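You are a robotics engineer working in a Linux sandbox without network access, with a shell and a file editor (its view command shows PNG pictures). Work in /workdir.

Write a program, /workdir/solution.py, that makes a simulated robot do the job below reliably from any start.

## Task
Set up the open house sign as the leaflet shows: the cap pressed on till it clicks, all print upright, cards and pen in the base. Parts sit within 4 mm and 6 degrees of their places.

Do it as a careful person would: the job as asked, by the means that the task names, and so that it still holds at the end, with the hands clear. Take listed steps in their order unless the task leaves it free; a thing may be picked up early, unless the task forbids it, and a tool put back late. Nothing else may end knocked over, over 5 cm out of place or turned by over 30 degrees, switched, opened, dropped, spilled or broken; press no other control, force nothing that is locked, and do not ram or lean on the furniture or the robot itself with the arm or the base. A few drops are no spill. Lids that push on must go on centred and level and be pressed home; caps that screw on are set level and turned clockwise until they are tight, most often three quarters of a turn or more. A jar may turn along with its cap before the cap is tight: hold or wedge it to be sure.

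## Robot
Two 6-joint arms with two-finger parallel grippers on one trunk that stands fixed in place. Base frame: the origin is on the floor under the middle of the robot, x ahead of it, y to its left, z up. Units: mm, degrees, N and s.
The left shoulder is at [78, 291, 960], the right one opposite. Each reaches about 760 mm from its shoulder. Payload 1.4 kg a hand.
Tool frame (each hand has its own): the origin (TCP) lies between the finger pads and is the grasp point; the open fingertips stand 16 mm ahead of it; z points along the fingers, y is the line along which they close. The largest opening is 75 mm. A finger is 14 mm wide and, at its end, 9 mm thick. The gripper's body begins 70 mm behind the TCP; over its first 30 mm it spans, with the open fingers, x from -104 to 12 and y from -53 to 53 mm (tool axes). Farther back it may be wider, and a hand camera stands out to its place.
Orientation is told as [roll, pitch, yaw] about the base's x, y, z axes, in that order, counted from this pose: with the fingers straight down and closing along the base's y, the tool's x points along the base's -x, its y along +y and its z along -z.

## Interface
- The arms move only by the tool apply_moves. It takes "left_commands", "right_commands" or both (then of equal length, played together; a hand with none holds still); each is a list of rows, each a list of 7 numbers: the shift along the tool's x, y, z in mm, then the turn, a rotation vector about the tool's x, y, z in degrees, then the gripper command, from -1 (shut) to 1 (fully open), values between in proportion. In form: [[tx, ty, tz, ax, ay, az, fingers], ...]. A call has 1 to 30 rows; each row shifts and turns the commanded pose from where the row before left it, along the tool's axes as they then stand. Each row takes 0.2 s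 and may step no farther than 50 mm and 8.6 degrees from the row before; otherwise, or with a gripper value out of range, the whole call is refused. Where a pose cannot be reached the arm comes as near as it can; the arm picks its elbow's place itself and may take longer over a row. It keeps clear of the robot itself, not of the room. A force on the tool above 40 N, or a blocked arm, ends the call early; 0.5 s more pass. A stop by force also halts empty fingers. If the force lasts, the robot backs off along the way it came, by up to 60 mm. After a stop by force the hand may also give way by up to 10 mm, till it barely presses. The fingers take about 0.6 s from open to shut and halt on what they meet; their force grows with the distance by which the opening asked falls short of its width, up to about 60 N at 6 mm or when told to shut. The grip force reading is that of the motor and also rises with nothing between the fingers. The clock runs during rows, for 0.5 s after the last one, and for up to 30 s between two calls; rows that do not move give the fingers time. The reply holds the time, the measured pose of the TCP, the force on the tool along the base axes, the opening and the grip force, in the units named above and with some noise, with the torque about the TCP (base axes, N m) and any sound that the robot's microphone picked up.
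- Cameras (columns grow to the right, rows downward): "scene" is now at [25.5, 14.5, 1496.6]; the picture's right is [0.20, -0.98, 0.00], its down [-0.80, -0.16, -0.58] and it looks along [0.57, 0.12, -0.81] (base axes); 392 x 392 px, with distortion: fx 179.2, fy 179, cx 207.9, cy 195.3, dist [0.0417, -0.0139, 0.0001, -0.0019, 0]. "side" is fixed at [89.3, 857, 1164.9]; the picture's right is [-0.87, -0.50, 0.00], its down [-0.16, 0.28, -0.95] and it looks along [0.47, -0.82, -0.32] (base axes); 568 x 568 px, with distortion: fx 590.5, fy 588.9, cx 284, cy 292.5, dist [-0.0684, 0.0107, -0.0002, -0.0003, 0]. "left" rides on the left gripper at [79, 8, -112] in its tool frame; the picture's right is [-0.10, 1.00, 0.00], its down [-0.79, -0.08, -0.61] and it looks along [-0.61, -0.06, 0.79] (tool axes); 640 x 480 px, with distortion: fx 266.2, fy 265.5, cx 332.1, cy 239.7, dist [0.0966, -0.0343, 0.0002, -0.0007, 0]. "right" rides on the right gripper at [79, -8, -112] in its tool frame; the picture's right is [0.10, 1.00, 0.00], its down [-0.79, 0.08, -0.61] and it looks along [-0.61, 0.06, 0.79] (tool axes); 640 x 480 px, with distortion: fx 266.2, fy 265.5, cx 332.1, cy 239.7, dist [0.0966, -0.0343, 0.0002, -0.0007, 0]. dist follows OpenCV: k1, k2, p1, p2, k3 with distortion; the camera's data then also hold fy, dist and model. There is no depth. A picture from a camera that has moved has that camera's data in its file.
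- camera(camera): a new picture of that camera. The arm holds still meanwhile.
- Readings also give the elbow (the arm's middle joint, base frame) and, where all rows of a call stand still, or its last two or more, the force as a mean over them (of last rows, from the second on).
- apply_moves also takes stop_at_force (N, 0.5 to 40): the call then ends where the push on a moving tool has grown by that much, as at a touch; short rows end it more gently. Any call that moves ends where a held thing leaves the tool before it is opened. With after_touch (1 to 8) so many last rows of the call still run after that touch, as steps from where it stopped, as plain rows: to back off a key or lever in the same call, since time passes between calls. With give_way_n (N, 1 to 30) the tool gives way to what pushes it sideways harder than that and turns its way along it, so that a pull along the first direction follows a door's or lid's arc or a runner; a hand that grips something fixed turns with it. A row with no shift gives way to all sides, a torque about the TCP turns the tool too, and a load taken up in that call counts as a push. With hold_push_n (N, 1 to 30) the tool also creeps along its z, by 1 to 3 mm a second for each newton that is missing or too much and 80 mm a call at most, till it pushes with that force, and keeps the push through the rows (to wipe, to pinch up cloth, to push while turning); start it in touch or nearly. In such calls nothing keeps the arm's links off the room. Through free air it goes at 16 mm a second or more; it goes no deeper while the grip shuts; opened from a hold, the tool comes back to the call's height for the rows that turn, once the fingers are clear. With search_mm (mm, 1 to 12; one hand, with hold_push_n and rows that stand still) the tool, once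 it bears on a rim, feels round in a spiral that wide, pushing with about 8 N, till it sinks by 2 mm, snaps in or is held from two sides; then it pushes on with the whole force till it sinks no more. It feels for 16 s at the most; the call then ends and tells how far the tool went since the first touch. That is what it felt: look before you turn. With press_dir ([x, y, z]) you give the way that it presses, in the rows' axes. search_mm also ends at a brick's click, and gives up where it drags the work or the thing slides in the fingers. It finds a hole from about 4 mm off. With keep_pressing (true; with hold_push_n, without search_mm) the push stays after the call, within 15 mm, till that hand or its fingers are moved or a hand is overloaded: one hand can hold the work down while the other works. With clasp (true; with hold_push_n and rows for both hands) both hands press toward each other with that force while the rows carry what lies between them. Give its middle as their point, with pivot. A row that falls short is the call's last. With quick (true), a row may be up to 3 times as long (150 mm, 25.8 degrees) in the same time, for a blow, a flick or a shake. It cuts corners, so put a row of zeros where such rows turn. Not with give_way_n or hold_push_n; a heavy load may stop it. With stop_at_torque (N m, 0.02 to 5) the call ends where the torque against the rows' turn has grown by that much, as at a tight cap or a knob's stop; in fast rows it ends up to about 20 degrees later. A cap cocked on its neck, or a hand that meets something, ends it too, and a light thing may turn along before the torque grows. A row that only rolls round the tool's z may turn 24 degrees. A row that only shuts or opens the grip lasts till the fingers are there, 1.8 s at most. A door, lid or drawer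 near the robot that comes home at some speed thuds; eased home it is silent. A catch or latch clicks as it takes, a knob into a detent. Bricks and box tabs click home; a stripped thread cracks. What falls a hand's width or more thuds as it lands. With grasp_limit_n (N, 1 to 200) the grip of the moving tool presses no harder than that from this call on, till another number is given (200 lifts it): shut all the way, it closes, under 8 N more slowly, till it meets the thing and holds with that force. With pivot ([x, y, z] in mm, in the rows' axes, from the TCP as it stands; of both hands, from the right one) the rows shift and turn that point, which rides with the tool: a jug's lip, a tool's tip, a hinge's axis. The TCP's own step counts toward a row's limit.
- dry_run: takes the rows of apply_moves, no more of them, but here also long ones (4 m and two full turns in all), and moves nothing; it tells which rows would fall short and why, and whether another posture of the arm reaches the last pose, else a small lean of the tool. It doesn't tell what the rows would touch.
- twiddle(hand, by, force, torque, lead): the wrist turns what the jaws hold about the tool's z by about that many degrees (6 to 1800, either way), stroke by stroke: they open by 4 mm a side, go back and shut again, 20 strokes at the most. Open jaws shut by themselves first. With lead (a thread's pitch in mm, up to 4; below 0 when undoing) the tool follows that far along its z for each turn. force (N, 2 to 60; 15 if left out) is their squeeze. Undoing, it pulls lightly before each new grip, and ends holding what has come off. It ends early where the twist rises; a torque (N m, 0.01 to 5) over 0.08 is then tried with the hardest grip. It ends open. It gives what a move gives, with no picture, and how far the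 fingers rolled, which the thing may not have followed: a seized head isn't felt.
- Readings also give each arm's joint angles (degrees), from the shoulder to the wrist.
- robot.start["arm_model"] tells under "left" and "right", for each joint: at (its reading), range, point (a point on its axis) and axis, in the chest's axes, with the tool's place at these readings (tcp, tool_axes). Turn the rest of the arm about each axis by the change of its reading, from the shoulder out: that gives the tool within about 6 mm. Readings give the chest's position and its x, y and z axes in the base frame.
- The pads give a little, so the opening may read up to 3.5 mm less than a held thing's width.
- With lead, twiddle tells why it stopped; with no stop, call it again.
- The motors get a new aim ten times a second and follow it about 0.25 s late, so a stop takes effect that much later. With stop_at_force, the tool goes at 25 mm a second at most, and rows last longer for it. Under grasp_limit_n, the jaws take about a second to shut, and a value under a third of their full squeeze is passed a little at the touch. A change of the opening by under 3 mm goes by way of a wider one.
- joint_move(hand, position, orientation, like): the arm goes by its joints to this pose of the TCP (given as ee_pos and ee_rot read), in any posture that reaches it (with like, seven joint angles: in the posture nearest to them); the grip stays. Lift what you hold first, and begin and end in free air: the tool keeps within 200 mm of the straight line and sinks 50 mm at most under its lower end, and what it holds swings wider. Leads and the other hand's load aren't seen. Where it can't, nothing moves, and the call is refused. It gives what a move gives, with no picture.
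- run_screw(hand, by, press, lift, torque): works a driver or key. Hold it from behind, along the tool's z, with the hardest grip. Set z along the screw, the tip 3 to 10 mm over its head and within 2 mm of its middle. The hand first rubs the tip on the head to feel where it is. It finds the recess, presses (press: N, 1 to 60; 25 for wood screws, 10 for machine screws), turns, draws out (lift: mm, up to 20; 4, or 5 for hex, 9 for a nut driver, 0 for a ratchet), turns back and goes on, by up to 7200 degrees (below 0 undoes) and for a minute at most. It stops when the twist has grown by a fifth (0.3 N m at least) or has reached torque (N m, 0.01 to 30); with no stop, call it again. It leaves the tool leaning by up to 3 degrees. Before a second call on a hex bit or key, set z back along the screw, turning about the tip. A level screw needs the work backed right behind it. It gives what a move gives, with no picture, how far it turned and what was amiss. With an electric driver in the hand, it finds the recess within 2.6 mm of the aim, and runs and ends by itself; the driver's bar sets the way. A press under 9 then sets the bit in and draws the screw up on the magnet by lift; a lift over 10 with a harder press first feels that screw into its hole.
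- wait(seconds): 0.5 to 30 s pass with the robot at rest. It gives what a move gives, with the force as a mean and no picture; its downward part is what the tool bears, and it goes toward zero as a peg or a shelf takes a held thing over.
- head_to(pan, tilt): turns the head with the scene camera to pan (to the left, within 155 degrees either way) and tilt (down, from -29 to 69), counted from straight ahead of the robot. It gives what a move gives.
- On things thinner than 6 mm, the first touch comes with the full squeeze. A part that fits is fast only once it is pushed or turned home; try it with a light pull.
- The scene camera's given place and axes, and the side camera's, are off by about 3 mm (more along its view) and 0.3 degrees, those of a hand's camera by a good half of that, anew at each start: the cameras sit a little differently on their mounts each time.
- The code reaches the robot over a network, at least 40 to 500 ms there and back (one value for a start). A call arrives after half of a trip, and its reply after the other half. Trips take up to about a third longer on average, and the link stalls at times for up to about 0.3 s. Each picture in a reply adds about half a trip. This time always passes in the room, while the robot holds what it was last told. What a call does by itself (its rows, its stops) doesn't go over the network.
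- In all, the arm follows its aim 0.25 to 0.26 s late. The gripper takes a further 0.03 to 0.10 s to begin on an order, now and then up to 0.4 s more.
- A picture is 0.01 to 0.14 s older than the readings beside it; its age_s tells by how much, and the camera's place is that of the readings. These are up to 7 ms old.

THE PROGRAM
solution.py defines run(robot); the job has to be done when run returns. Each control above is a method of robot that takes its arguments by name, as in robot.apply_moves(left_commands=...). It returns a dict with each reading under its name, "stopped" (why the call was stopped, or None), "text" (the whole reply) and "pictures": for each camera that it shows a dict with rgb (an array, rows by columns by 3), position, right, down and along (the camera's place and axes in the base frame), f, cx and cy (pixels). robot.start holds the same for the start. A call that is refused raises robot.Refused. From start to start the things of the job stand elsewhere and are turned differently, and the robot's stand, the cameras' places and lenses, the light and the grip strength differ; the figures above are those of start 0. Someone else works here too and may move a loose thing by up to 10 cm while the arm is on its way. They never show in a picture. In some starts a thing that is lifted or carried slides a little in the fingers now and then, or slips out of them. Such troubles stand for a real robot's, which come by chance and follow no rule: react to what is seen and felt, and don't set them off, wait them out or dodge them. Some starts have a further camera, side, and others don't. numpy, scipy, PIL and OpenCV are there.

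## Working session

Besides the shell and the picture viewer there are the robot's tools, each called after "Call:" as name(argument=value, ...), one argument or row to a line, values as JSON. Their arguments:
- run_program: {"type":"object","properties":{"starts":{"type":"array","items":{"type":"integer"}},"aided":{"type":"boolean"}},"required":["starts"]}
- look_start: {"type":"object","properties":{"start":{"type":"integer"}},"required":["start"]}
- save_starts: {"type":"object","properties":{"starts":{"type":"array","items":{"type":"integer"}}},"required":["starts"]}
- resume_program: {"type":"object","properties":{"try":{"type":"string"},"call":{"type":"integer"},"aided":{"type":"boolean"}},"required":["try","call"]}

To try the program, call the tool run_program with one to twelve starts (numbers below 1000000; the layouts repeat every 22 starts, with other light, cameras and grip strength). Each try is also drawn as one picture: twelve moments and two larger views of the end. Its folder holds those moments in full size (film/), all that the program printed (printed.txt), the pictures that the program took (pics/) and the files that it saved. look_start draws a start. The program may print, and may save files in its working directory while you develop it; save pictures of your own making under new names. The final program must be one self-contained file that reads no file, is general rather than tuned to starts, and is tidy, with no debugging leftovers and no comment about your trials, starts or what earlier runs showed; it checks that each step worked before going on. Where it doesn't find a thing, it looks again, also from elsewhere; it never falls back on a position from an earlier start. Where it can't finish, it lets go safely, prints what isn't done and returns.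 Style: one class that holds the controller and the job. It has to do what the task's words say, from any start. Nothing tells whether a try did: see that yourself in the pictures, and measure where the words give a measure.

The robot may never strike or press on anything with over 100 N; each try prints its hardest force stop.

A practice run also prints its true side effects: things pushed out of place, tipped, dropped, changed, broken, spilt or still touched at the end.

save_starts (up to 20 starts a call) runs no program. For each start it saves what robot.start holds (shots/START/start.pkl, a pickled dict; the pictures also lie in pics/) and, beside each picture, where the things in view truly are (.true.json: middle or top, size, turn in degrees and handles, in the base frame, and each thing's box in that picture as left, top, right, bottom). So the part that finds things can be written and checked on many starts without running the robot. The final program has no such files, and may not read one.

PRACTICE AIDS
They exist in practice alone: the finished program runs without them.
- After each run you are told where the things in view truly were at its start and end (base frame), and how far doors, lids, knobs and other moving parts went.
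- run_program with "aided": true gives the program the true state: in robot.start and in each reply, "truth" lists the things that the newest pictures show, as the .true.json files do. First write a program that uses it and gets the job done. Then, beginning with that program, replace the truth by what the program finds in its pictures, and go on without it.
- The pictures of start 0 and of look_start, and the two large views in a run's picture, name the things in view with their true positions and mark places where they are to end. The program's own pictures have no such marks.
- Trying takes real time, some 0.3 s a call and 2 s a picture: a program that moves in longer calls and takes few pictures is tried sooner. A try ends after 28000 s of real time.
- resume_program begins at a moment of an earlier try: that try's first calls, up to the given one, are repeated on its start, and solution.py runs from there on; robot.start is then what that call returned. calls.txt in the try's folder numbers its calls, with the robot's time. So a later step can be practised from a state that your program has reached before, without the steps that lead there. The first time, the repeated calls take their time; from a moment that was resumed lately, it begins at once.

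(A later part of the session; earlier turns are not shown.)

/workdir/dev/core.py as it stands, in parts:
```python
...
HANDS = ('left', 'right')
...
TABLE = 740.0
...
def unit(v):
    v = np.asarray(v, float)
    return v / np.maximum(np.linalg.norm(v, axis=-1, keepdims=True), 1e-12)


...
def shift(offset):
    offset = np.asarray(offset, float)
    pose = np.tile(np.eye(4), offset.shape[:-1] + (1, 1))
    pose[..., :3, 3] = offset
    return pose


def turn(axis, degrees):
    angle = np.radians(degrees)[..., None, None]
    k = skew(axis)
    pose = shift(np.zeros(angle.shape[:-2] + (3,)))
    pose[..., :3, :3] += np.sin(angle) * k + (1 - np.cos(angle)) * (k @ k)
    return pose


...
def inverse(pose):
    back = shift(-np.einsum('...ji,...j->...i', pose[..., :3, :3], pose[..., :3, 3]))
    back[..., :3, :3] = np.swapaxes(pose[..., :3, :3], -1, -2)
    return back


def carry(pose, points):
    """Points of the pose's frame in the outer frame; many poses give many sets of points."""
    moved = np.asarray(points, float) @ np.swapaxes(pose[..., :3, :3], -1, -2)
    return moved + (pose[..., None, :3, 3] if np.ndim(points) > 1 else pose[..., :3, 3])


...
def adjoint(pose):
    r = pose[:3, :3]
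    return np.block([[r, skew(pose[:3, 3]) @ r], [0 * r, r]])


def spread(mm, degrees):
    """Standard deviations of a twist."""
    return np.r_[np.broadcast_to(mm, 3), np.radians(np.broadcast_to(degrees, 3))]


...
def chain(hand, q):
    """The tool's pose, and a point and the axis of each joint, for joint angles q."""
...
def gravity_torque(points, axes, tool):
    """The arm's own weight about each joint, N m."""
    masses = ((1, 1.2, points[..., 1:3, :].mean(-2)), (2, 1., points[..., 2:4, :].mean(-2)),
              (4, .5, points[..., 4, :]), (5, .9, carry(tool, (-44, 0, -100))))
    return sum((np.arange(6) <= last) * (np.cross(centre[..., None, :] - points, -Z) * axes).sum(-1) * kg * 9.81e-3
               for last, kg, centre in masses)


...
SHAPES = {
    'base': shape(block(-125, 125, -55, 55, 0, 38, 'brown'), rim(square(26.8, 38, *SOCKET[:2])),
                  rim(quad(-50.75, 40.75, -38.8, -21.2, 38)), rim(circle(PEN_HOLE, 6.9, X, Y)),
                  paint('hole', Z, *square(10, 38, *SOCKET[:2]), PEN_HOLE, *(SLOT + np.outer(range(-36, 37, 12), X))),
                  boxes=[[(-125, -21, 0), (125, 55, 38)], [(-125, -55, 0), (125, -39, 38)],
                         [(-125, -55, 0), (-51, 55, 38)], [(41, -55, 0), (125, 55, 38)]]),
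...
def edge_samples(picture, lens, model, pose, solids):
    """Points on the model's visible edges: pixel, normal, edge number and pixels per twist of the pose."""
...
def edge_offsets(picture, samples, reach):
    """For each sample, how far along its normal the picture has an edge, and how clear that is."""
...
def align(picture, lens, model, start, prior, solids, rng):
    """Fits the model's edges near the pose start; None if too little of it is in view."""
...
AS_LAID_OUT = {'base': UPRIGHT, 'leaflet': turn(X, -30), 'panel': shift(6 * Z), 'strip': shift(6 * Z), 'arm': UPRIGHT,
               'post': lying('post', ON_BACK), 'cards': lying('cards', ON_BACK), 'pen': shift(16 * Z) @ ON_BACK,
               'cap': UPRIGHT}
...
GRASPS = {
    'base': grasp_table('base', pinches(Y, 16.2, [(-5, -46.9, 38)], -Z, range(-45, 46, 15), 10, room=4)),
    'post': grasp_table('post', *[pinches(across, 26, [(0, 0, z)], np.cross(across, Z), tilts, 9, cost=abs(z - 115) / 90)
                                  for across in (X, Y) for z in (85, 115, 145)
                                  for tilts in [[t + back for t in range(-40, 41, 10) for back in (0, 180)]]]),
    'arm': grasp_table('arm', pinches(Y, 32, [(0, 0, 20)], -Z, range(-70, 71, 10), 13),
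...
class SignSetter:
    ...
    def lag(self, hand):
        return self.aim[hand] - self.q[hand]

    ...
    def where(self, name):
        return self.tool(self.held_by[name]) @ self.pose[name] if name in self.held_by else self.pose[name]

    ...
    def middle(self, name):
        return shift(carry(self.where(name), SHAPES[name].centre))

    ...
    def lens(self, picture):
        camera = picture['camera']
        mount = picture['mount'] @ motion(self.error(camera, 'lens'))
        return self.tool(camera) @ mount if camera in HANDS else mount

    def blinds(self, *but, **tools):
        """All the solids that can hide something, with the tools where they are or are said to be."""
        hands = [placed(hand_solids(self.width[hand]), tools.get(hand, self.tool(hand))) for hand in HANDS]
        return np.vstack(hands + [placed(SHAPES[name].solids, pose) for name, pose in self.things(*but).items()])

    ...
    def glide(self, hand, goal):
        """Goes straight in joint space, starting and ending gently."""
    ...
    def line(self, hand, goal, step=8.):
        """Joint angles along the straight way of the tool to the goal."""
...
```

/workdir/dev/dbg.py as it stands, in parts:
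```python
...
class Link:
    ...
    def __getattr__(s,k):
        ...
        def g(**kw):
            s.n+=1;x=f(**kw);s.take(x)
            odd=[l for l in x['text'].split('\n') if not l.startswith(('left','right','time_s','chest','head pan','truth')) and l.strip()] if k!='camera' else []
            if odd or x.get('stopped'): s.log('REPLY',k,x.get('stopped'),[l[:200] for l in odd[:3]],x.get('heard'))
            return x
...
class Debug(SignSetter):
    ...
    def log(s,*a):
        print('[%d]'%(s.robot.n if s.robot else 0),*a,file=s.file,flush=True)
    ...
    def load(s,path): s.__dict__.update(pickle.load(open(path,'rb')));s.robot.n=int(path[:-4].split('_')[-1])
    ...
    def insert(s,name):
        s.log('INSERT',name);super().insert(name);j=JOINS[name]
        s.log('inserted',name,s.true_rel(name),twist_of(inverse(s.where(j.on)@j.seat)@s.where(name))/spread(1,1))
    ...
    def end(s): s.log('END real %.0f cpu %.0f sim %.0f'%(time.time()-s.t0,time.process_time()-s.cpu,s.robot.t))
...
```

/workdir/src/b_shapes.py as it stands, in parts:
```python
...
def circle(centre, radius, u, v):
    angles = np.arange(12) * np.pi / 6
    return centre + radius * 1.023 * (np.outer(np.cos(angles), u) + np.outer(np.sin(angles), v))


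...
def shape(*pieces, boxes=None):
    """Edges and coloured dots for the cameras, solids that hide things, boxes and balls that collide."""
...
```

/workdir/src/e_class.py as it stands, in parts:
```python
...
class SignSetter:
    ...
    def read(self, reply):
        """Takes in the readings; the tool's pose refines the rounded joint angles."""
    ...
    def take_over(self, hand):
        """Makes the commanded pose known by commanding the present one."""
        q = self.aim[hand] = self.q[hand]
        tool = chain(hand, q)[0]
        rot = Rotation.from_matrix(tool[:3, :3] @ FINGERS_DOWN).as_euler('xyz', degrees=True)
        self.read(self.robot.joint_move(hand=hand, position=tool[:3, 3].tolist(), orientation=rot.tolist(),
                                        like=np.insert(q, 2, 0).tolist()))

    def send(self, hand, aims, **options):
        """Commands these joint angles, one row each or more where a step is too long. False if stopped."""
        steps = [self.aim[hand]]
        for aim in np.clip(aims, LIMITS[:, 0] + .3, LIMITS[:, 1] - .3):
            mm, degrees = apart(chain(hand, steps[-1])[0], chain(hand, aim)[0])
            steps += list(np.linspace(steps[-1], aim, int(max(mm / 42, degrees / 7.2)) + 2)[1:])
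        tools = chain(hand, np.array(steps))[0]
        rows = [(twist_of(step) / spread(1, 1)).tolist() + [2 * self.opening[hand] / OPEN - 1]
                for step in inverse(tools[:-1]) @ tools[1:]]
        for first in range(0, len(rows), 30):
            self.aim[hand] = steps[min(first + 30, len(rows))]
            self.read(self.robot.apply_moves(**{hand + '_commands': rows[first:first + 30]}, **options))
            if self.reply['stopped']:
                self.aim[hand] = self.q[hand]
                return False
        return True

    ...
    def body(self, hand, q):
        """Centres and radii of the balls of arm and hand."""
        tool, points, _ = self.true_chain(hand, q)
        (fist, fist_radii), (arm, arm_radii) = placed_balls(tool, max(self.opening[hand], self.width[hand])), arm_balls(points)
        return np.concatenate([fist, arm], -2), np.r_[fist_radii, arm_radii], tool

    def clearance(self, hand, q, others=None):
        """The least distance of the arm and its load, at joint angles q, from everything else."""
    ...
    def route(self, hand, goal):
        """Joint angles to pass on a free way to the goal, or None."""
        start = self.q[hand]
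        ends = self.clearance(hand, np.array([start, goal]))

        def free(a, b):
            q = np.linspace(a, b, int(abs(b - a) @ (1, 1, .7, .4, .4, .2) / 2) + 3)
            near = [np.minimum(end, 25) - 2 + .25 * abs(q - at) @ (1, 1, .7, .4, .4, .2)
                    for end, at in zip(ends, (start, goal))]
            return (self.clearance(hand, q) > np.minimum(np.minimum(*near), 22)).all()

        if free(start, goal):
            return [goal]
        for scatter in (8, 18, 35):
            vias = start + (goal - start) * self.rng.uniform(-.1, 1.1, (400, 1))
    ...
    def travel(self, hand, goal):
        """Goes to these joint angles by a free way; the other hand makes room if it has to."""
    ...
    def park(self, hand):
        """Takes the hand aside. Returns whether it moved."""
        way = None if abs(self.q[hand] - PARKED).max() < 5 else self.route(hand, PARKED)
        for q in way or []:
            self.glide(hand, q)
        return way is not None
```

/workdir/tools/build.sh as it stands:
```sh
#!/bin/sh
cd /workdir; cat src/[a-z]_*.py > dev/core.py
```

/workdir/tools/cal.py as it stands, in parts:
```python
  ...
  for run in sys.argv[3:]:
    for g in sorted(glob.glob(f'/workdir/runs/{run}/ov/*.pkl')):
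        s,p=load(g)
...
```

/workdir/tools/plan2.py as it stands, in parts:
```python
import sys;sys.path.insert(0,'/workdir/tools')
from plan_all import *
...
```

View /workdir/view/a.png

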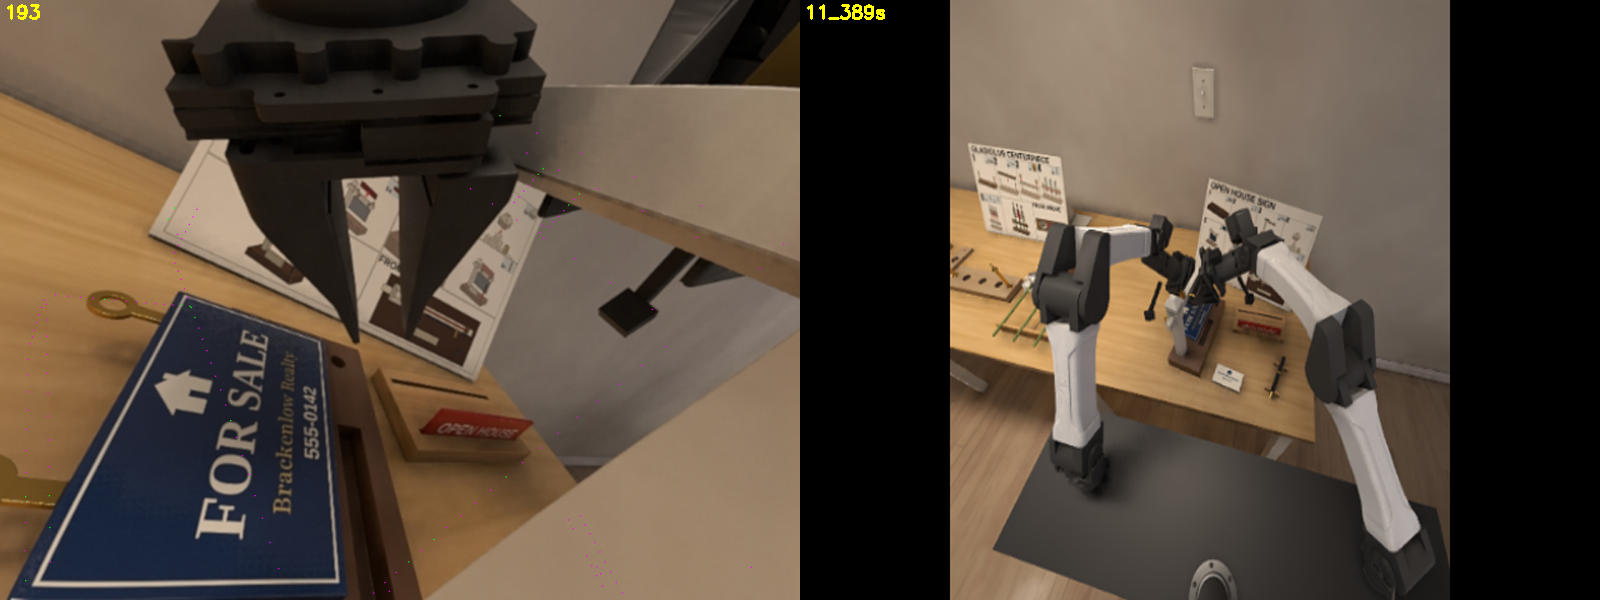

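```bash
cd /workdir; cp solution.py dev/sol_resume.py; cat > solution.py <<'EOF'
import sys,traceback; sys.path.insert(0,'/workdir/dev')
from dbg import *
def run(robot):
    s=Debug(robot);D=[]
    try:
        for h in HANDS: s.take_over(h)
        for h in HANDS: s.park(h)
        rng=np.random.default_rng(int(abs(robot.start['left_ee_pos'][0])*10))
        s.pose['leaflet']=shift((600,0,TABLE))@turn(Z,-90.)@AS_LAID_OUT['leaflet']
        for h in HANDS:
            for k in range(14):
                while True:
                    q=rng.uniform((-30,0,35,-60,35,-90),(35,60,130,70,145,90));t=chain(h,q)[0]
                    c,r,_=s.body(h,q)
                    if (c[:,2]-r).min()>915 and t[2,3]<1120 and c[:,0].max()<(640 if (c[:,2]-r).min()>1030 else 560) and s.clearance(h,q[None])[0]>45 and t[2,2]<.2 and s.route(h,q): break
                s.travel(h,q);d=rng.choice([-1,1],6)
                for amp,n in((2.6,8),(-2.6,8),(2.,3),(-2.,3)):
                    q0,a0=s.q[h].copy(),s.aim[h].copy();goal=q+d*amp*(1.6,1.6,1.6,2,2,2)*np.array([.7,1,1,1,1,1])*.7
                    s.send(h,list(np.linspace(a0,goal,n+1)[1:])+[goal]*2);D.append((h,q0,a0,s.q[h].copy(),s.aim[h].copy(),n))
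            s.park(h)
    except Exception: s.log(traceback.format_exc())
    finally: s.end();pickle.dump(D,open('fr.pkl','wb'))
EOF
python3 - <<'EOF'
p='/workdir/src/e_class.py'; s=open(p).read()
s=s.replace('''        ends = self.clearance(hand, np.array([start, goal]))
''','''        ends = self.clearance(hand, np.array([start, goal]))
        if ends[1] < -3:
            return None
''')
s=s.replace("near = [np.minimum(end, 25) - 2 + .25 * abs(q - at) @ (1, 1, .7, .4, .4, .2)","near = [min(end, 25) - 2 + (.5 + max(-end, 0) / 4) * abs(q - at) @ (1, 1, .7, .4, .4, .2)")
s=s.replace("""            if self.reply['stopped']:
                self.aim[hand] = self.q[hand]
                return False
""","""            if self.reply['stopped'] or 'short' in self.reply['text']:
                self.take_over(hand)
                return False
""")
open(p,'w').write(s)
p='/workdir/dev/dbg.py'; s=open(p).read()
s=s.replace("not l.startswith(('left','right','time_s','chest','head pan','truth'))","not l.split(':')[0].startswith(('left_','right_','time_s','chest','head pan','truth'))")
open(p,'w').write(s)
EOF
sh tools/build.sh
```

```text
(no output)
```

Call:
run_program(
  starts=[1,4,12],
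  aided=true,
)

```text
start 1: the program ran to its end; ended at 397 s after 151 calls; force stops 0; side effects: none; picture: runs/017_start1/film.png
truly, at the start (base frame, mm): sign base middle [447.0, 206.0, 759.0], turned 17.0 degrees; sign post middle [444.0, 340.0, 753.0], turned -91.0 degrees; sign arm middle [446.0, 463.0, 763.0], turned 11.0 degrees; sign panel middle [571.0, -38.0, 815.0], turned -90.0 degrees; open house strip middle [515.0, -39.0, 767.0], turned -90.0 degrees; business card pack middle [348.0, 40.0, 748.0], turned -99.0 degrees; pen middle [382.0, -113.0, 756.0], turned -107.0 degrees; post cap middle [593.0, 547.0, 758.0], turned -11.0 degrees; pen rest middle [382.0, -113.0, 747.0], turned -107.0 degrees; silk gladiolus middle [474.0, 675.0, 776.0], turned -90.0 degrees; stem rest middle [466.0, 750.0, 759.0], turned -90.0 degrees; silk gladiolus middle [474.0, 750.0, 776.0], turned -90.0 degrees
truly, at the end (base frame, mm): sign base middle [447.0, 206.0, 759.0], turned 17.0 degrees; sign post middle [444.0, 340.0, 753.0], turned -91.0 degrees; sign arm middle [446.0, 463.0, 763.0], turned 11.0 degrees; sign panel middle [571.0, -38.0, 815.0], turned -90.0 degrees; open house strip middle [515.0, -39.0, 767.0], turned -90.0 degrees; business card pack middle [348.0, 40.0, 748.0], turned -99.0 degrees; pen middle [382.0, -113.0, 756.0], turned -107.0 degrees; post cap middle [593.0, 547.0, 758.0], turned -11.0 degrees; silk gladiolus middle [474.0, 675.0, 776.0], turned -90.0 degrees; silk gladiolus middle [474.0, 750.0, 776.0], turned -90.0 degrees; stem rest middle [466.0, 750.0, 759.0], turned -90.0 degrees

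start 4: the program ran to its end; ended at 402 s after 149 calls; force stops 0; side effects: none; picture: runs/017_start4/film.png
truly, at the start (base frame, mm): sign base middle [427.0, 219.0, 759.0], turned -177.0 degrees; sign post middle [506.0, 447.0, 753.0], turned -97.0 degrees; sign arm middle [394.0, 590.0, 763.0], turned 10.0 degrees; sign panel middle [605.0, 49.0, 815.0], turned -87.0 degrees; open house strip middle [549.0, 46.0, 767.0], turned -87.0 degrees; business card pack middle [375.0, 65.0, 748.0], turned -77.0 degrees; pen middle [344.0, -70.0, 756.0], turned -86.0 degrees; post cap middle [469.0, 368.0, 758.0], turned -137.0 degrees; pen rest middle [344.0, -70.0, 747.0], turned -86.0 degrees
truly, at the end (base frame, mm): sign base middle [427.0, 219.0, 759.0], turned -177.0 degrees; sign post middle [506.0, 447.0, 753.0], turned -97.0 degrees; sign arm middle [394.0, 590.0, 763.0], turned 10.0 degrees; sign panel middle [605.0, 49.0, 815.0], turned -87.0 degrees; open house strip middle [549.0, 46.0, 767.0], turned -87.0 degrees; business card pack middle [375.0, 65.0, 748.0], turned -77.0 degrees; pen middle [344.0, -70.0, 756.0], turned -86.0 degrees; post cap middle [469.0, 368.0, 758.0], turned -137.0 degrees; silk gladiolus middle [474.0, 775.0, 776.0], turned -90.0 degrees
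truly, parts that move: chandelier switch turns from -24 (shut) to 24 (open) degrees: 24 at the start, 24 to 24 on the way, 24 at the end

start 12: the program ran to its end; ended at 402 s after 151 calls; force stops 0; side effects: none; picture: runs/017_start12/film.png
truly, at the start (base frame, mm): sign base middle [537.0, 47.0, 759.0], turned -89.0 degrees; sign post middle [516.0, 229.0, 753.0], turned -87.0 degrees; sign arm middle [579.0, 341.0, 763.0], turned -8.0 degrees; sign panel middle [648.0, -232.0, 815.0], turned -111.0 degrees; open house strip middle [596.0, -212.0, 767.0], turned -111.0 degrees; business card pack middle [404.0, -168.0, 748.0], turned -113.0 degrees; pen middle [458.0, -288.0, 756.0], turned -110.0 degrees; post cap middle [366.0, 373.0, 758.0], turned -111.0 degrees; silk gladiolus middle [524.0, 525.0, 776.0], turned -90.0 degrees; pen rest middle [458.0, -288.0, 747.0], turned -110.0 degrees; stem rest middle [516.0, 600.0, 759.0], turned -90.0 degrees; silk gladiolus middle [524.0, 600.0, 776.0], turned -90.0 degrees; silk gladiolus middle [524.0, 675.0, 776.0], turned -90.0 degrees
truly, at the end (base frame, mm): sign base middle [537.0, 47.0, 759.0], turned -89.0 degrees; sign post middle [516.0, 229.0, 753.0], turned -87.0 degrees; sign arm middle [579.0, 341.0, 763.0], turned -8.0 degrees; sign panel middle [648.0, -232.0, 815.0], turned -111.0 degrees; open house strip middle [596.0, -212.0, 767.0], turned -111.0 degrees; business card pack middle [404.0, -168.0, 748.0], turned -113.0 degrees; pen middle [458.0, -288.0, 756.0], turned -110.0 degrees; post cap middle [366.0, 373.0, 758.0], turned -111.0 degrees; silk gladiolus middle [524.0, 525.0, 776.0], turned -90.0 degrees; stem rest middle [516.0, 600.0,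 759.0], turned -90.0 degrees; silk gladiolus middle [524.0, 600.0, 776.0], turned -90.0 degrees; silk gladiolus middle [524.0, 675.0, 776.0], turned -90.0 degrees; pen rest middle [458.0, -288.0, 747.0], turned -110.0 degrees
```

```bash
cd /workdir; cat runs/017_start*/log.txt | grep -v END | head -5; cat > tools/fr.py <<'EOF'
import sys;sys.path.insert(0,'/workdir/dev')
from dbg import *
np.set_printoptions(precision=2)
import matplotlib
EOF
cat > tools/fr.py <<'EOF'
import sys;sys.path.insert(0,'/workdir/dev')
from dbg import *
np.set_printoptions(precision=2)
im=np.full((2*330,3*500,3),255,np.uint8);k=0
for st in (1,4,12):
  D=pickle.load(open(f'/workdir/runs/017_start{st}/fr.pkl','rb'))
  for h in HANDS:
    d=[x for x in D if x[0]==h];q0,a0,q,a=[np.array([x[i] for x in d]) for i in(1,2,3,4)]
    t,p,ax=chain(h,q);g=gravity_torque(p,ax,t);lag=a-q;dr=np.sign(a-a0);ok=abs(q-q0)>.4;out=''
    for j in range(6):
        m=ok[:,j];A=np.c_[np.ones(m.sum()),g[m,j],dr[m,j],dr[m,j]*abs(g[m,j])];y=lag[m,j]
        c=np.linalg.solve(A.T@A+np.diag([0,.1,0,.1]),A.T@y);r=y-A@c;c0=np.linalg.lstsq(A[:,[0,2]],y,rcond=None)[0]
        out+='\n   j%d %s rms %.2f (plain %s %.2f) g %.1f..%.1f n%d'%(j+1,c,r.std(),c0,(y-A[:,[0,2]]@c0).std(),g[:,j].min(),g[:,j].max(),m.sum())
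        lo,hi=[(-1,1),(0,14),(0,8),(-2.5,2.5),(-1.5,1.5),(-.6,.6)][j]
        for gg,yy in zip(g[m,j],y): cv2.circle(im,(int(j%3*500+20+460*(gg-lo)/(hi-lo)),int(j//3*330+165-yy*50)),2,[(255,0,0),(0,160,0),(0,0,255),(200,0,200),(0,150,200),(0,0,0)][k],-1)
    k+=1;print(st,h,out)
for j in range(6):
    for v in range(-3,4): cv2.line(im,(j%3*500+10,j//3*330+165-v*50),(j%3*500+490,j//3*330+165-v*50),(200,200,200) if v else (90,90,90),1)
cv2.imwrite('/workdir/view/a.png',im)
EOF
python3 tools/fr.py
```

```text
[3] REPLY apply_moves None ["left joints allow a turn about the tool's z of: [120.0, -120.0]"] None
[4] REPLY apply_moves None ["right joints allow a turn about the tool's z of: [120.0, -120.0]"] None
[5] REPLY apply_moves None ["left joints allow a turn about the tool's z of: [120.0, -110.0]"] None
[6] REPLY apply_moves None ["left joints allow a turn about the tool's z of: [130.0, -110.0]"] None
[7] REPLY apply_moves None ["left joints allow a turn about the tool's z of: [120.0, -120.0]"] None
1 left 
   j1 [-0.06  0.    0.44  0.  ] rms 0.14 (plain [-0.06  0.44] 0.14) g 0.0..0.0 n56
   j2 [-0.41  0.03  0.29  0.14] rms 0.29 (plain [-0.13  1.33] 0.36) g 5.4..11.0 n54
   j3 [ 0.24 -0.09  0.15  0.16] rms 0.42 (plain [-0.23  1.05] 0.43) g 4.3..6.2 n56
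   j4 [-0.26  0.3   1.15  0.15] rms 0.29 (plain [-0.01  1.26] 0.33) g -0.2..1.6 n56
   j5 [-0.02 -0.15  1.05  0.33] rms 0.16 (plain [-0.02  1.12] 0.17) g -0.5..0.3 n56
   j6 [-0.07 -0.    0.81 -0.  ] rms 0.19 (plain [-0.07  0.81] 0.19) g -0.0..0.0 n56
1 right 
   j1 [0.01 0.   0.4  0.  ] rms 0.18 (plain [0.01 0.4 ] 0.18) g 0.0..0.0 n56
   j2 [ 0.01 -0.04  0.52  0.11] rms 0.27 (plain [-0.24  1.33] 0.30) g 5.2..9.7 n56
   j3 [ 0.38 -0.1  -0.06  0.21] rms 0.28 (plain [-0.19  1.06] 0.30) g 4.5..6.0 n56
   j4 [-0.08  0.2   1.    0.14] rms 0.31 (plain [0.08 1.1 ] 0.32) g -0.0..1.4 n56
   j5 [-0.02 -0.12  1.01  0.16] rms 0.19 (plain [-0.01  1.05] 0.19) g -0.4..0.4 n56
   j6 [ 0.   -0.    0.94 -0.  ] rms 0.19 (plain [0.   0.94] 0.19) g -0.0..0.0 n56
4 left 
   j1 [-0.08  0.    0.41  0.  ] rms 0.13 (plain [-0.08  0.41] 0.13) g 0.0..0.0 n56
   j2 [-0.15 -0.04  0.28  0.14] rms 0.26 (plain [-0.42  1.31] 0.34) g 4.9..10.8 n55
   j3 [ 0.2  -0.01  0.79  0.04] rms 0.38 (plain [0.13 1.  ] 0.38) g 4.0..6.1 n56
   j4 [-0.08  0.    1.29  0.17] rms 0.34 (plain [-0.08  1.43] 0.35) g -0.3..1.5 n56
   j5 [-0.06 -0.21  0.9  -0.  ] rms 0.16 (plain [-0.06  0.9 ] 0.16) g -0.5..0.4 n56
   j6 [-0.06 -0.    0.72 -0.  ] rms 0.21 (plain [-0.06  0.72] 0.21) g -0.0..0.0 n56
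4 right 
   j1 [-0.14  0.    0.49  0.  ] rms 0.12 (plain [-0.14  0.49] 0.12) g 0.0..0.0 n56
   j2 [-0.56  0.05  0.21  0.15] rms 0.23 (plain [-0.18  1.27] 0.27) g 5.6..8.9 n56
   j3 [-0.99  0.08  1.31 -0.04] rms 0.26 (plain [-0.54  1.07] 0.26) g 5.0..6.2 n56
   j4 [ 0.48 -0.13  1.12  0.32] rms 0.25 (plain [0.35 1.42] 0.28) g 0.3..1.6 n56
   j5 [-0.08 -0.23  0.88  0.28] rms 0.13 (plain [-0.08  0.93] 0.15) g -0.4..0.3 n56
   j6 [0.01 0.   0.75 0.  ] rms 0.13 (plain [0.01 0.75] 0.13) g -0.0..0.0 n56
12 left 
   j1 [-0.03  0.    0.33  0.  ] rms 0.17 (plain [-0.03  0.33] 0.17) g 0.0..0.0 n56
   j2 [-0.04 -0.01  0.33  0.14] rms 0.35 (plain [-0.09  1.39] 0.42) g 4.8..10.9 n55
   j3 [ 3.19 -0.61 -0.94  0.32] rms 0.54 (plain [-0.22  0.86] 0.59) g 4.9..6.1 n56
   j4 [-0.1   0.06  1.32  0.11] rms 0.34 (plain [-0.05  1.42] 0.34) g 0.2..1.6 n56
   j5 [-0.02 -0.11  0.94 -0.13] rms 0.18 (plain [-0.01  0.93] 0.18) g -0.4..0.2 n56
   j6 [-0.01  0.    0.95 -0.  ] rms 0.19 (plain [-0.01  0.95] 0.19) g -0.0..0.0 n56
12 right 
   j1 [0.   0.   0.36 0.  ] rms 0.16 (plain [0.   0.36] 0.16) g 0.0..0.0 n56
   j2 [ 0.17 -0.05  0.45  0.13] rms 0.28 (plain [-0.16  1.45] 0.33) g 4.8..10.4 n56
   j3 [-0.49  0.05  0.92  0.01] rms 0.50 (plain [-0.22  0.94] 0.50) g 4.3..6.2 n56
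   j4 [-0.02 -0.07  0.75  0.49] rms 0.32 (plain [-0.09  1.17] 0.38) g -0.2..1.5 n56
   j5 [-0.03 -0.12  0.9   0.16] rms 0.16 (plain [-0.04  0.92] 0.17) g -0.2..0.5 n56
   j6 [ 0.01  0.    0.95 -0.  ] rms 0.19 (plain [0.01 0.95] 0.19) g -0.0..0.0 n56
```

View /workdir/view/a.png

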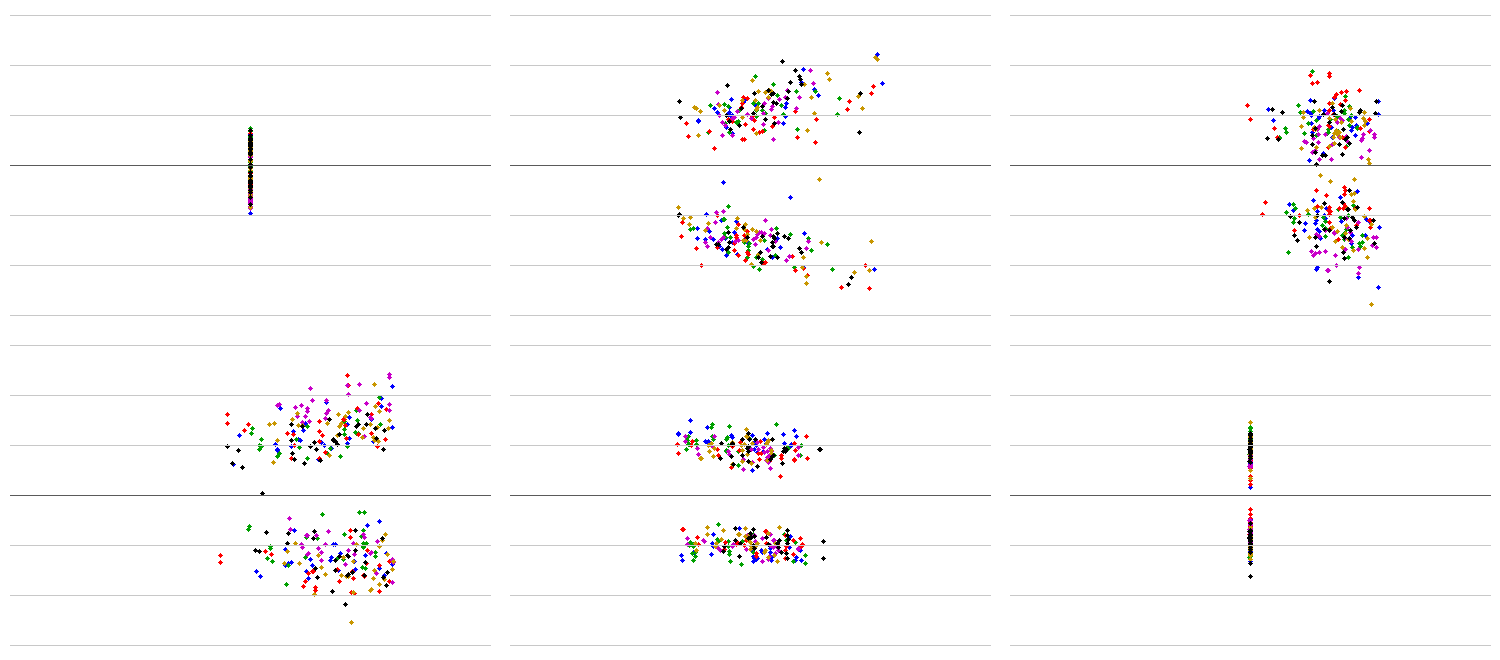

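```bash
cd /workdir; cat > tools/fr2.py <<'EOF'
import sys;sys.path.insert(0,'/workdir/dev')
from dbg import *
np.set_printoptions(precision=2)
for st in (1,4,12):
  D=pickle.load(open(f'/workdir/runs/017_start{st}/fr.pkl','rb'))
  for h in HANDS:
    d=[x for x in D if x[0]==h];q0,a0,q,a=[np.array([x[i] for x in d]) for i in(1,2,3,4)]
    t,p,ax=chain(h,q);g=gravity_torque(p,ax,t);lag=a-q;dr=np.sign(a-a0)
    L=lag.reshape(-1,4,6);S=dr.reshape(-1,4,6);off=L.mean(1);hw=(L*S).mean(1);r=L-off[:,None]-S*hw[:,None]
    print(st,h,'off sd',off.std(0),'hw sd',hw.std(0),'local',r.std((0,1))*1.41,'fast-slow',((L*S)[:,2:]-(L*S)[:,:2]).mean((0,1)))
    out=''
    for j in range(6):
        best=[]
        for w in np.r_[np.arange(1,120,.25)]:
            A=np.c_[np.ones(len(q)),dr[:,j],dr[:,j]*abs(g[:,j])*(j==1),np.sin(np.radians(w*q[:,j])),np.cos(np.radians(w*q[:,j]))]
            c=np.linalg.lstsq(A,lag[:,j],rcond=None)[0];best.append(((lag[:,j]-A@c).std(),w,np.hypot(*c[-2:])))
        out+=' | %.2f w%.1f a%.2f'%min(best)
    print('      ',out)
EOF
python3 tools/fr2.py
```

```text
1 left off sd [0.09 0.16 0.24 0.2  0.11 0.1 ] hw sd [0.06 0.23 0.16 0.15 0.08 0.09] local [0.12 0.33 0.44 0.3  0.15 0.19] fast-slow [-0.03 -0.17 -0.23  0.2  -0.   -0.04]
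        | 0.12 w35.8 a0.09 | 0.28 w28.5 a0.13 | 0.39 w28.8 a0.28 | 0.29 w90.0 a0.23 | 0.16 w89.8 a0.10 | 0.16 w119.8 a0.13
1 right off sd [0.11 0.13 0.19 0.22 0.12 0.11] hw sd [0.06 0.19 0.13 0.17 0.07 0.09] local [0.18 0.28 0.26 0.24 0.19 0.17] fast-slow [-0.13 -0.07 -0.03  0.12  0.02  0.01]
        | 0.16 w115.0 a0.13 | 0.26 w60.5 a0.14 | 0.26 w38.5 a0.20 | 0.29 w84.2 a0.22 | 0.17 w116.5 a0.11 | 0.17 w60.5 a0.11
4 left off sd [0.09 0.19 0.3  0.28 0.1  0.17] hw sd [0.06 0.25 0.1  0.11 0.09 0.07] local [0.11 0.22 0.3  0.25 0.13 0.15] fast-slow [-0.07 -0.1  -0.05 -0.13  0.04 -0.01]
        | 0.11 w1.0 a0.29 | 0.23 w27.8 a0.22 | 0.33 w102.8 a0.27 | 0.31 w17.0 a0.23 | 0.15 w37.0 a0.10 | 0.16 w59.5 a0.18
4 right off sd [0.07 0.14 0.18 0.14 0.08 0.06] hw sd [0.07 0.19 0.09 0.17 0.08 0.08] local [0.09 0.2  0.24 0.24 0.13 0.11] fast-slow [-0.06 -0.11 -0.08 -0.11 -0.03 -0.01]
        | 0.11 w59.5 a0.07 | 0.22 w47.0 a0.13 | 0.25 w98.2 a0.15 | 0.24 w25.2 a0.20 | 0.13 w51.0 a0.11 | 0.11 w92.5 a0.09
12 left off sd [0.09 0.25 0.39 0.2  0.1  0.11] hw sd [0.05 0.27 0.29 0.17 0.08 0.07] local [0.18 0.3  0.46 0.31 0.17 0.19] fast-slow [-0.08 -0.1  -0.05 -0.01  0.04  0.  ]
        | 0.16 w106.0 a0.09 | 0.32 w63.8 a0.22 | 0.53 w68.0 a0.37 | 0.32 w115.8 a0.18 | 0.15 w77.5 a0.13 | 0.17 w88.2 a0.12
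12 right off sd [0.08 0.21 0.35 0.2  0.08 0.1 ] hw sd [0.08 0.2  0.18 0.24 0.06 0.07] local [0.16 0.24 0.44 0.3  0.19 0.2 ] fast-slow [-0.02 -0.11 -0.06 -0.13  0.04  0.06]
        | 0.15 w103.5 a0.09 | 0.26 w1.0 a7.74 | 0.46 w105.8 a0.29 | 0.35 w73.2 a0.23 | 0.16 w22.8 a0.07 | 0.17 w78.5 a0.11
```

```bash
cd /workdir; sed -i "s/if not l.split(':')\[0\].startswith((/if 'allow a turn' not in l and not l.split(':')[0].startswith((/" dev/dbg.py; cat > solution.py <<'EOF'
import sys,traceback; sys.path.insert(0,'/workdir/dev')
from dbg import *
def run(robot):
    s=Debug(robot);D=[]
    try:
        for h in HANDS: s.take_over(h)
        for h in HANDS: s.park(h)
        h='left';q=np.array([0,22,62,60,80,10.]);s.travel(h,q)
        for j in (2,1,3):
            s.glide(h,q-3);s.glide(h,q);a=s.aim[h].copy()
            for step,n,rows in((.2,40,1),(-.2,50,1),(.9,12,1),(-.9,12,1)):
                for k in range(n):
                    a[j]+=step;s.send(h,[a.copy()]*rows);D.append((j,step,s.q[h].copy(),a.copy()))
        s.park(h)
    except Exception: s.log(traceback.format_exc())
    finally: s.end();pickle.dump(D,open('fr.pkl','wb'))
EOF
```

```text
(no output)
```

Call:
run_program(
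  starts=[12],
  aided=true,
)

```text
start 12: the program ran to its end; ended at 311 s after 354 calls; force stops 0; side effects: none; picture: runs/018_start12/film.png
truly, at the start (base frame, mm): sign base middle [537.0, 47.0, 759.0], turned -89.0 degrees; sign post middle [516.0, 229.0, 753.0], turned -87.0 degrees; sign arm middle [579.0, 341.0, 763.0], turned -8.0 degrees; sign panel middle [648.0, -232.0, 815.0], turned -111.0 degrees; open house strip middle [596.0, -212.0, 767.0], turned -111.0 degrees; business card pack middle [404.0, -168.0, 748.0], turned -113.0 degrees; pen middle [458.0, -288.0, 756.0], turned -110.0 degrees; post cap middle [366.0, 373.0, 758.0], turned -111.0 degrees; silk gladiolus middle [524.0, 525.0, 776.0], turned -90.0 degrees; pen rest middle [458.0, -288.0, 747.0], turned -110.0 degrees; stem rest middle [516.0, 600.0, 759.0], turned -90.0 degrees; silk gladiolus middle [524.0, 600.0, 776.0], turned -90.0 degrees; silk gladiolus middle [524.0, 675.0, 776.0], turned -90.0 degrees
truly, at the end (base frame, mm): sign base middle [537.0, 47.0, 759.0], turned -89.0 degrees; sign post middle [516.0, 229.0, 753.0], turned -87.0 degrees; sign arm middle [579.0, 341.0, 763.0], turned -8.0 degrees; sign panel middle [648.0, -232.0, 815.0], turned -111.0 degrees; open house strip middle [596.0, -212.0, 767.0], turned -111.0 degrees; business card pack middle [404.0, -168.0, 748.0], turned -113.0 degrees; pen middle [458.0, -288.0, 756.0], turned -110.0 degrees; post cap middle [366.0, 373.0, 758.0], turned -111.0 degrees; silk gladiolus middle [524.0, 525.0, 776.0], turned -90.0 degrees; silk gladiolus middle [524.0, 600.0, 776.0], turned -90.0 degrees; stem rest middle [516.0, 600.0, 759.0], turned -90.0 degrees; silk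 gladiolus middle [524.0, 675.0, 776.0], turned -90.0 degrees; pen rest middle [458.0, -288.0, 747.0], turned -110.0 degrees
```

```bash
cd /workdir; cat > /tmp/t.py <<'EOF'
import pickle,numpy as np,cv2
D=pickle.load(open('/workdir/runs/018_start12/fr.pkl','rb'));im=np.full((900,1400,3),255,np.uint8)
for k,j in enumerate((2,1,3)):
    d=[x for x in D if x[0]==j];q0=min(x[2][j] for x in d);last=None
    for v in range(-2,3): cv2.line(im,(0,k*300+150-v*65),(1400,k*300+150-v*65),(200,200,200),1)
    for v in range(13): cv2.line(im,(20+v*110,k*300+10),(20+v*110,k*300+290),(230,230,230),1)
    for _,st,q,a in d:
        p=(int(20+(q[j]-q0)*110),int(k*300+150-(a[j]-q[j])*65));c=(255,0,0) if abs(st)<.5 else (0,0,255)
        cv2.circle(im,p,3,c,-1)
        if last: cv2.line(im,last,p,c,1)
        last=p
cv2.imwrite('/workdir/view/a.png',im)
EOF
python3 /tmp/t.py
```

```text
(no output)
```

View /workdir/view/a.png

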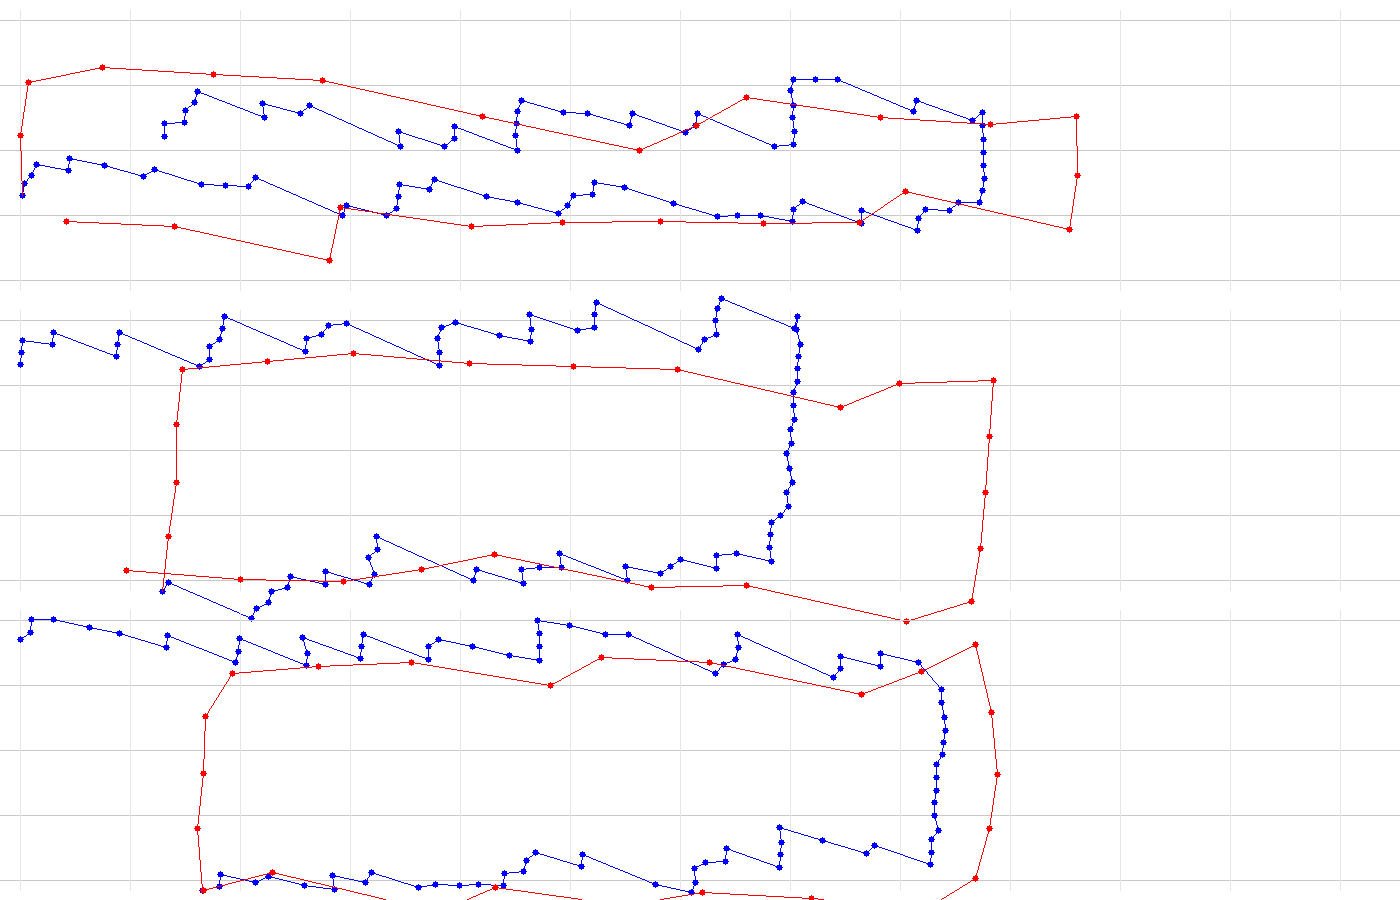

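```bash
cd /workdir; cat > tools/qual.py <<'EOF'
import sys;sys.path.insert(0,'/workdir/tools')
from cal import *
def metrics(p,L,name,M,bl):
    e=edge_samples(p,L,SHAPES[name],M,bl)
    if len(e.pixels)<14: return None
    o,c=edge_offsets(p,e,1.5);m=(c>0)&(abs(o)<.7);w=np.bincount(e.which)[e.which]**-.5
    g=p['rgb'].astype(np.float32);t=e.normal[:,::-1]*(1,-1)
    def at(d): return np.mean([cv2.remap(g,np.float32(e.pixels+e.normal*d+t*s)[None],None,cv2.INTER_LINEAR,borderMode=cv2.BORDER_REPLICATE)[0] for s in(-2,-1,0,1,2)],0)
    P=np.stack([at(d) for d in np.arange(-4,4.1,1)],1)
    G=np.linalg.norm(P[:,2:]-P[:,:-2],axis=2)  # -3..3
    peak=G[:,3]/(np.maximum(G[:,[0,1]].mean(1),G[:,[5,6]].mean(1))+1.5)
    peak2=G[:,3]/(G[:,[0,6]].mean(1)+1.5)
    return [np.average(x,weights=w) for x in(m,m*c,m*(c>.5),m*(peak>1.3),m*(peak2>2))]
good=[];bad=[]
for run in sys.argv[1:]:
    for g in sorted(glob.glob(f'/workdir/runs/{run}/ov/*.pkl'))[::2]:
        s,p=load(g)
        if p['camera']=='scene' or run=='016_start1' and int(g[-7:-4])>185 or run=='014_start1' and int(g[-7:-4])>135: continue
        L=s.lens(p)
        for name in GRASPS:
            if name not in s.pose: continue
            M=s.where(name);d=np.linalg.norm(carry(M,SHAPES[name].centre)-L[:3,3])
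            if d>330: continue
            root=adjoint(inverse(M)@s.middle(name))*spread(2,1.2);bl=s.blinds(name)
            for k,(out,M1) in enumerate([(good,M)]+[(bad,shift(unit(s.rng.normal(size=3))*s.rng.uniform(12,60))@M) for _ in range(2)]):
                fit=align(p,L,SHAPES[name],M1,root@root.T*(1 if k==0 else 3),bl,s.rng)
                if fit and fit.count>30:
                    x=metrics(p,L,name,fit.pose,bl)
                    if x: out.append([list(GRASPS).index(name)]+x)
good,bad=np.array(good),np.array(bad);print(len(good),len(bad))
np.set_printoptions(precision=2)
for k in range(1,good.shape[1]):
    t=np.percentile(good[:,k],5);print(k,'good',np.percentile(good[:,k],[2,5,20,50]),'bad',np.percentile(bad[:,k],[50,80,95,99]),'bad above 5%% good: %.2f'%(bad[:,k]>t).mean())
for i,n in enumerate(GRASPS):
    if (good[:,0]==i).any(): print(n,(good[:,0]==i).sum(),np.percentile(good[good[:,0]==i,1:],10,axis=0),np.percentile(bad[bad[:,0]==i,1:],90,axis=0))
EOF
sh tools/build.sh; OMP_NUM_THREADS=1 python3 tools/qual.py 014_start1 015_start1 016_start1
```

```text
75 134
1 good [0.66 0.69 0.74 0.83] bad [0.4  0.69 0.92 0.97] bad above 5% good: 0.20
2 good [0.52 0.55 0.6  0.68] bad [0.29 0.57 0.76 0.85] bad above 5% good: 0.21
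3 good [0.65 0.66 0.72 0.82] bad [0.34 0.67 0.92 0.96] bad above 5% good: 0.21
4 good [0.48 0.51 0.57 0.67] bad [0.25 0.57 0.81 0.95] bad above 5% good: 0.21
5 good [0.44 0.49 0.56 0.68] bad [0.24 0.55 0.82 0.94] bad above 5% good: 0.22
base 9 [0.85 0.74 0.85 0.73 0.75] [0.45 0.37 0.4  0.36 0.36]
post 22 [0.74 0.56 0.71 0.53 0.52] [0.67 0.55 0.67 0.64 0.64]
arm 19 [0.71 0.58 0.68 0.58 0.56] [0.78 0.63 0.75 0.67 0.66]
cap 13 [0.66 0.52 0.65 0.55 0.46] [0.77 0.62 0.76 0.61 0.56]
panel 7 [0.77 0.66 0.77 0.56 0.58] [0.78 0.65 0.74 0.66 0.69]
cards 5 [0.96 0.84 0.96 0.81 0.81] [0.95 0.82 0.95 0.82 0.82]
```

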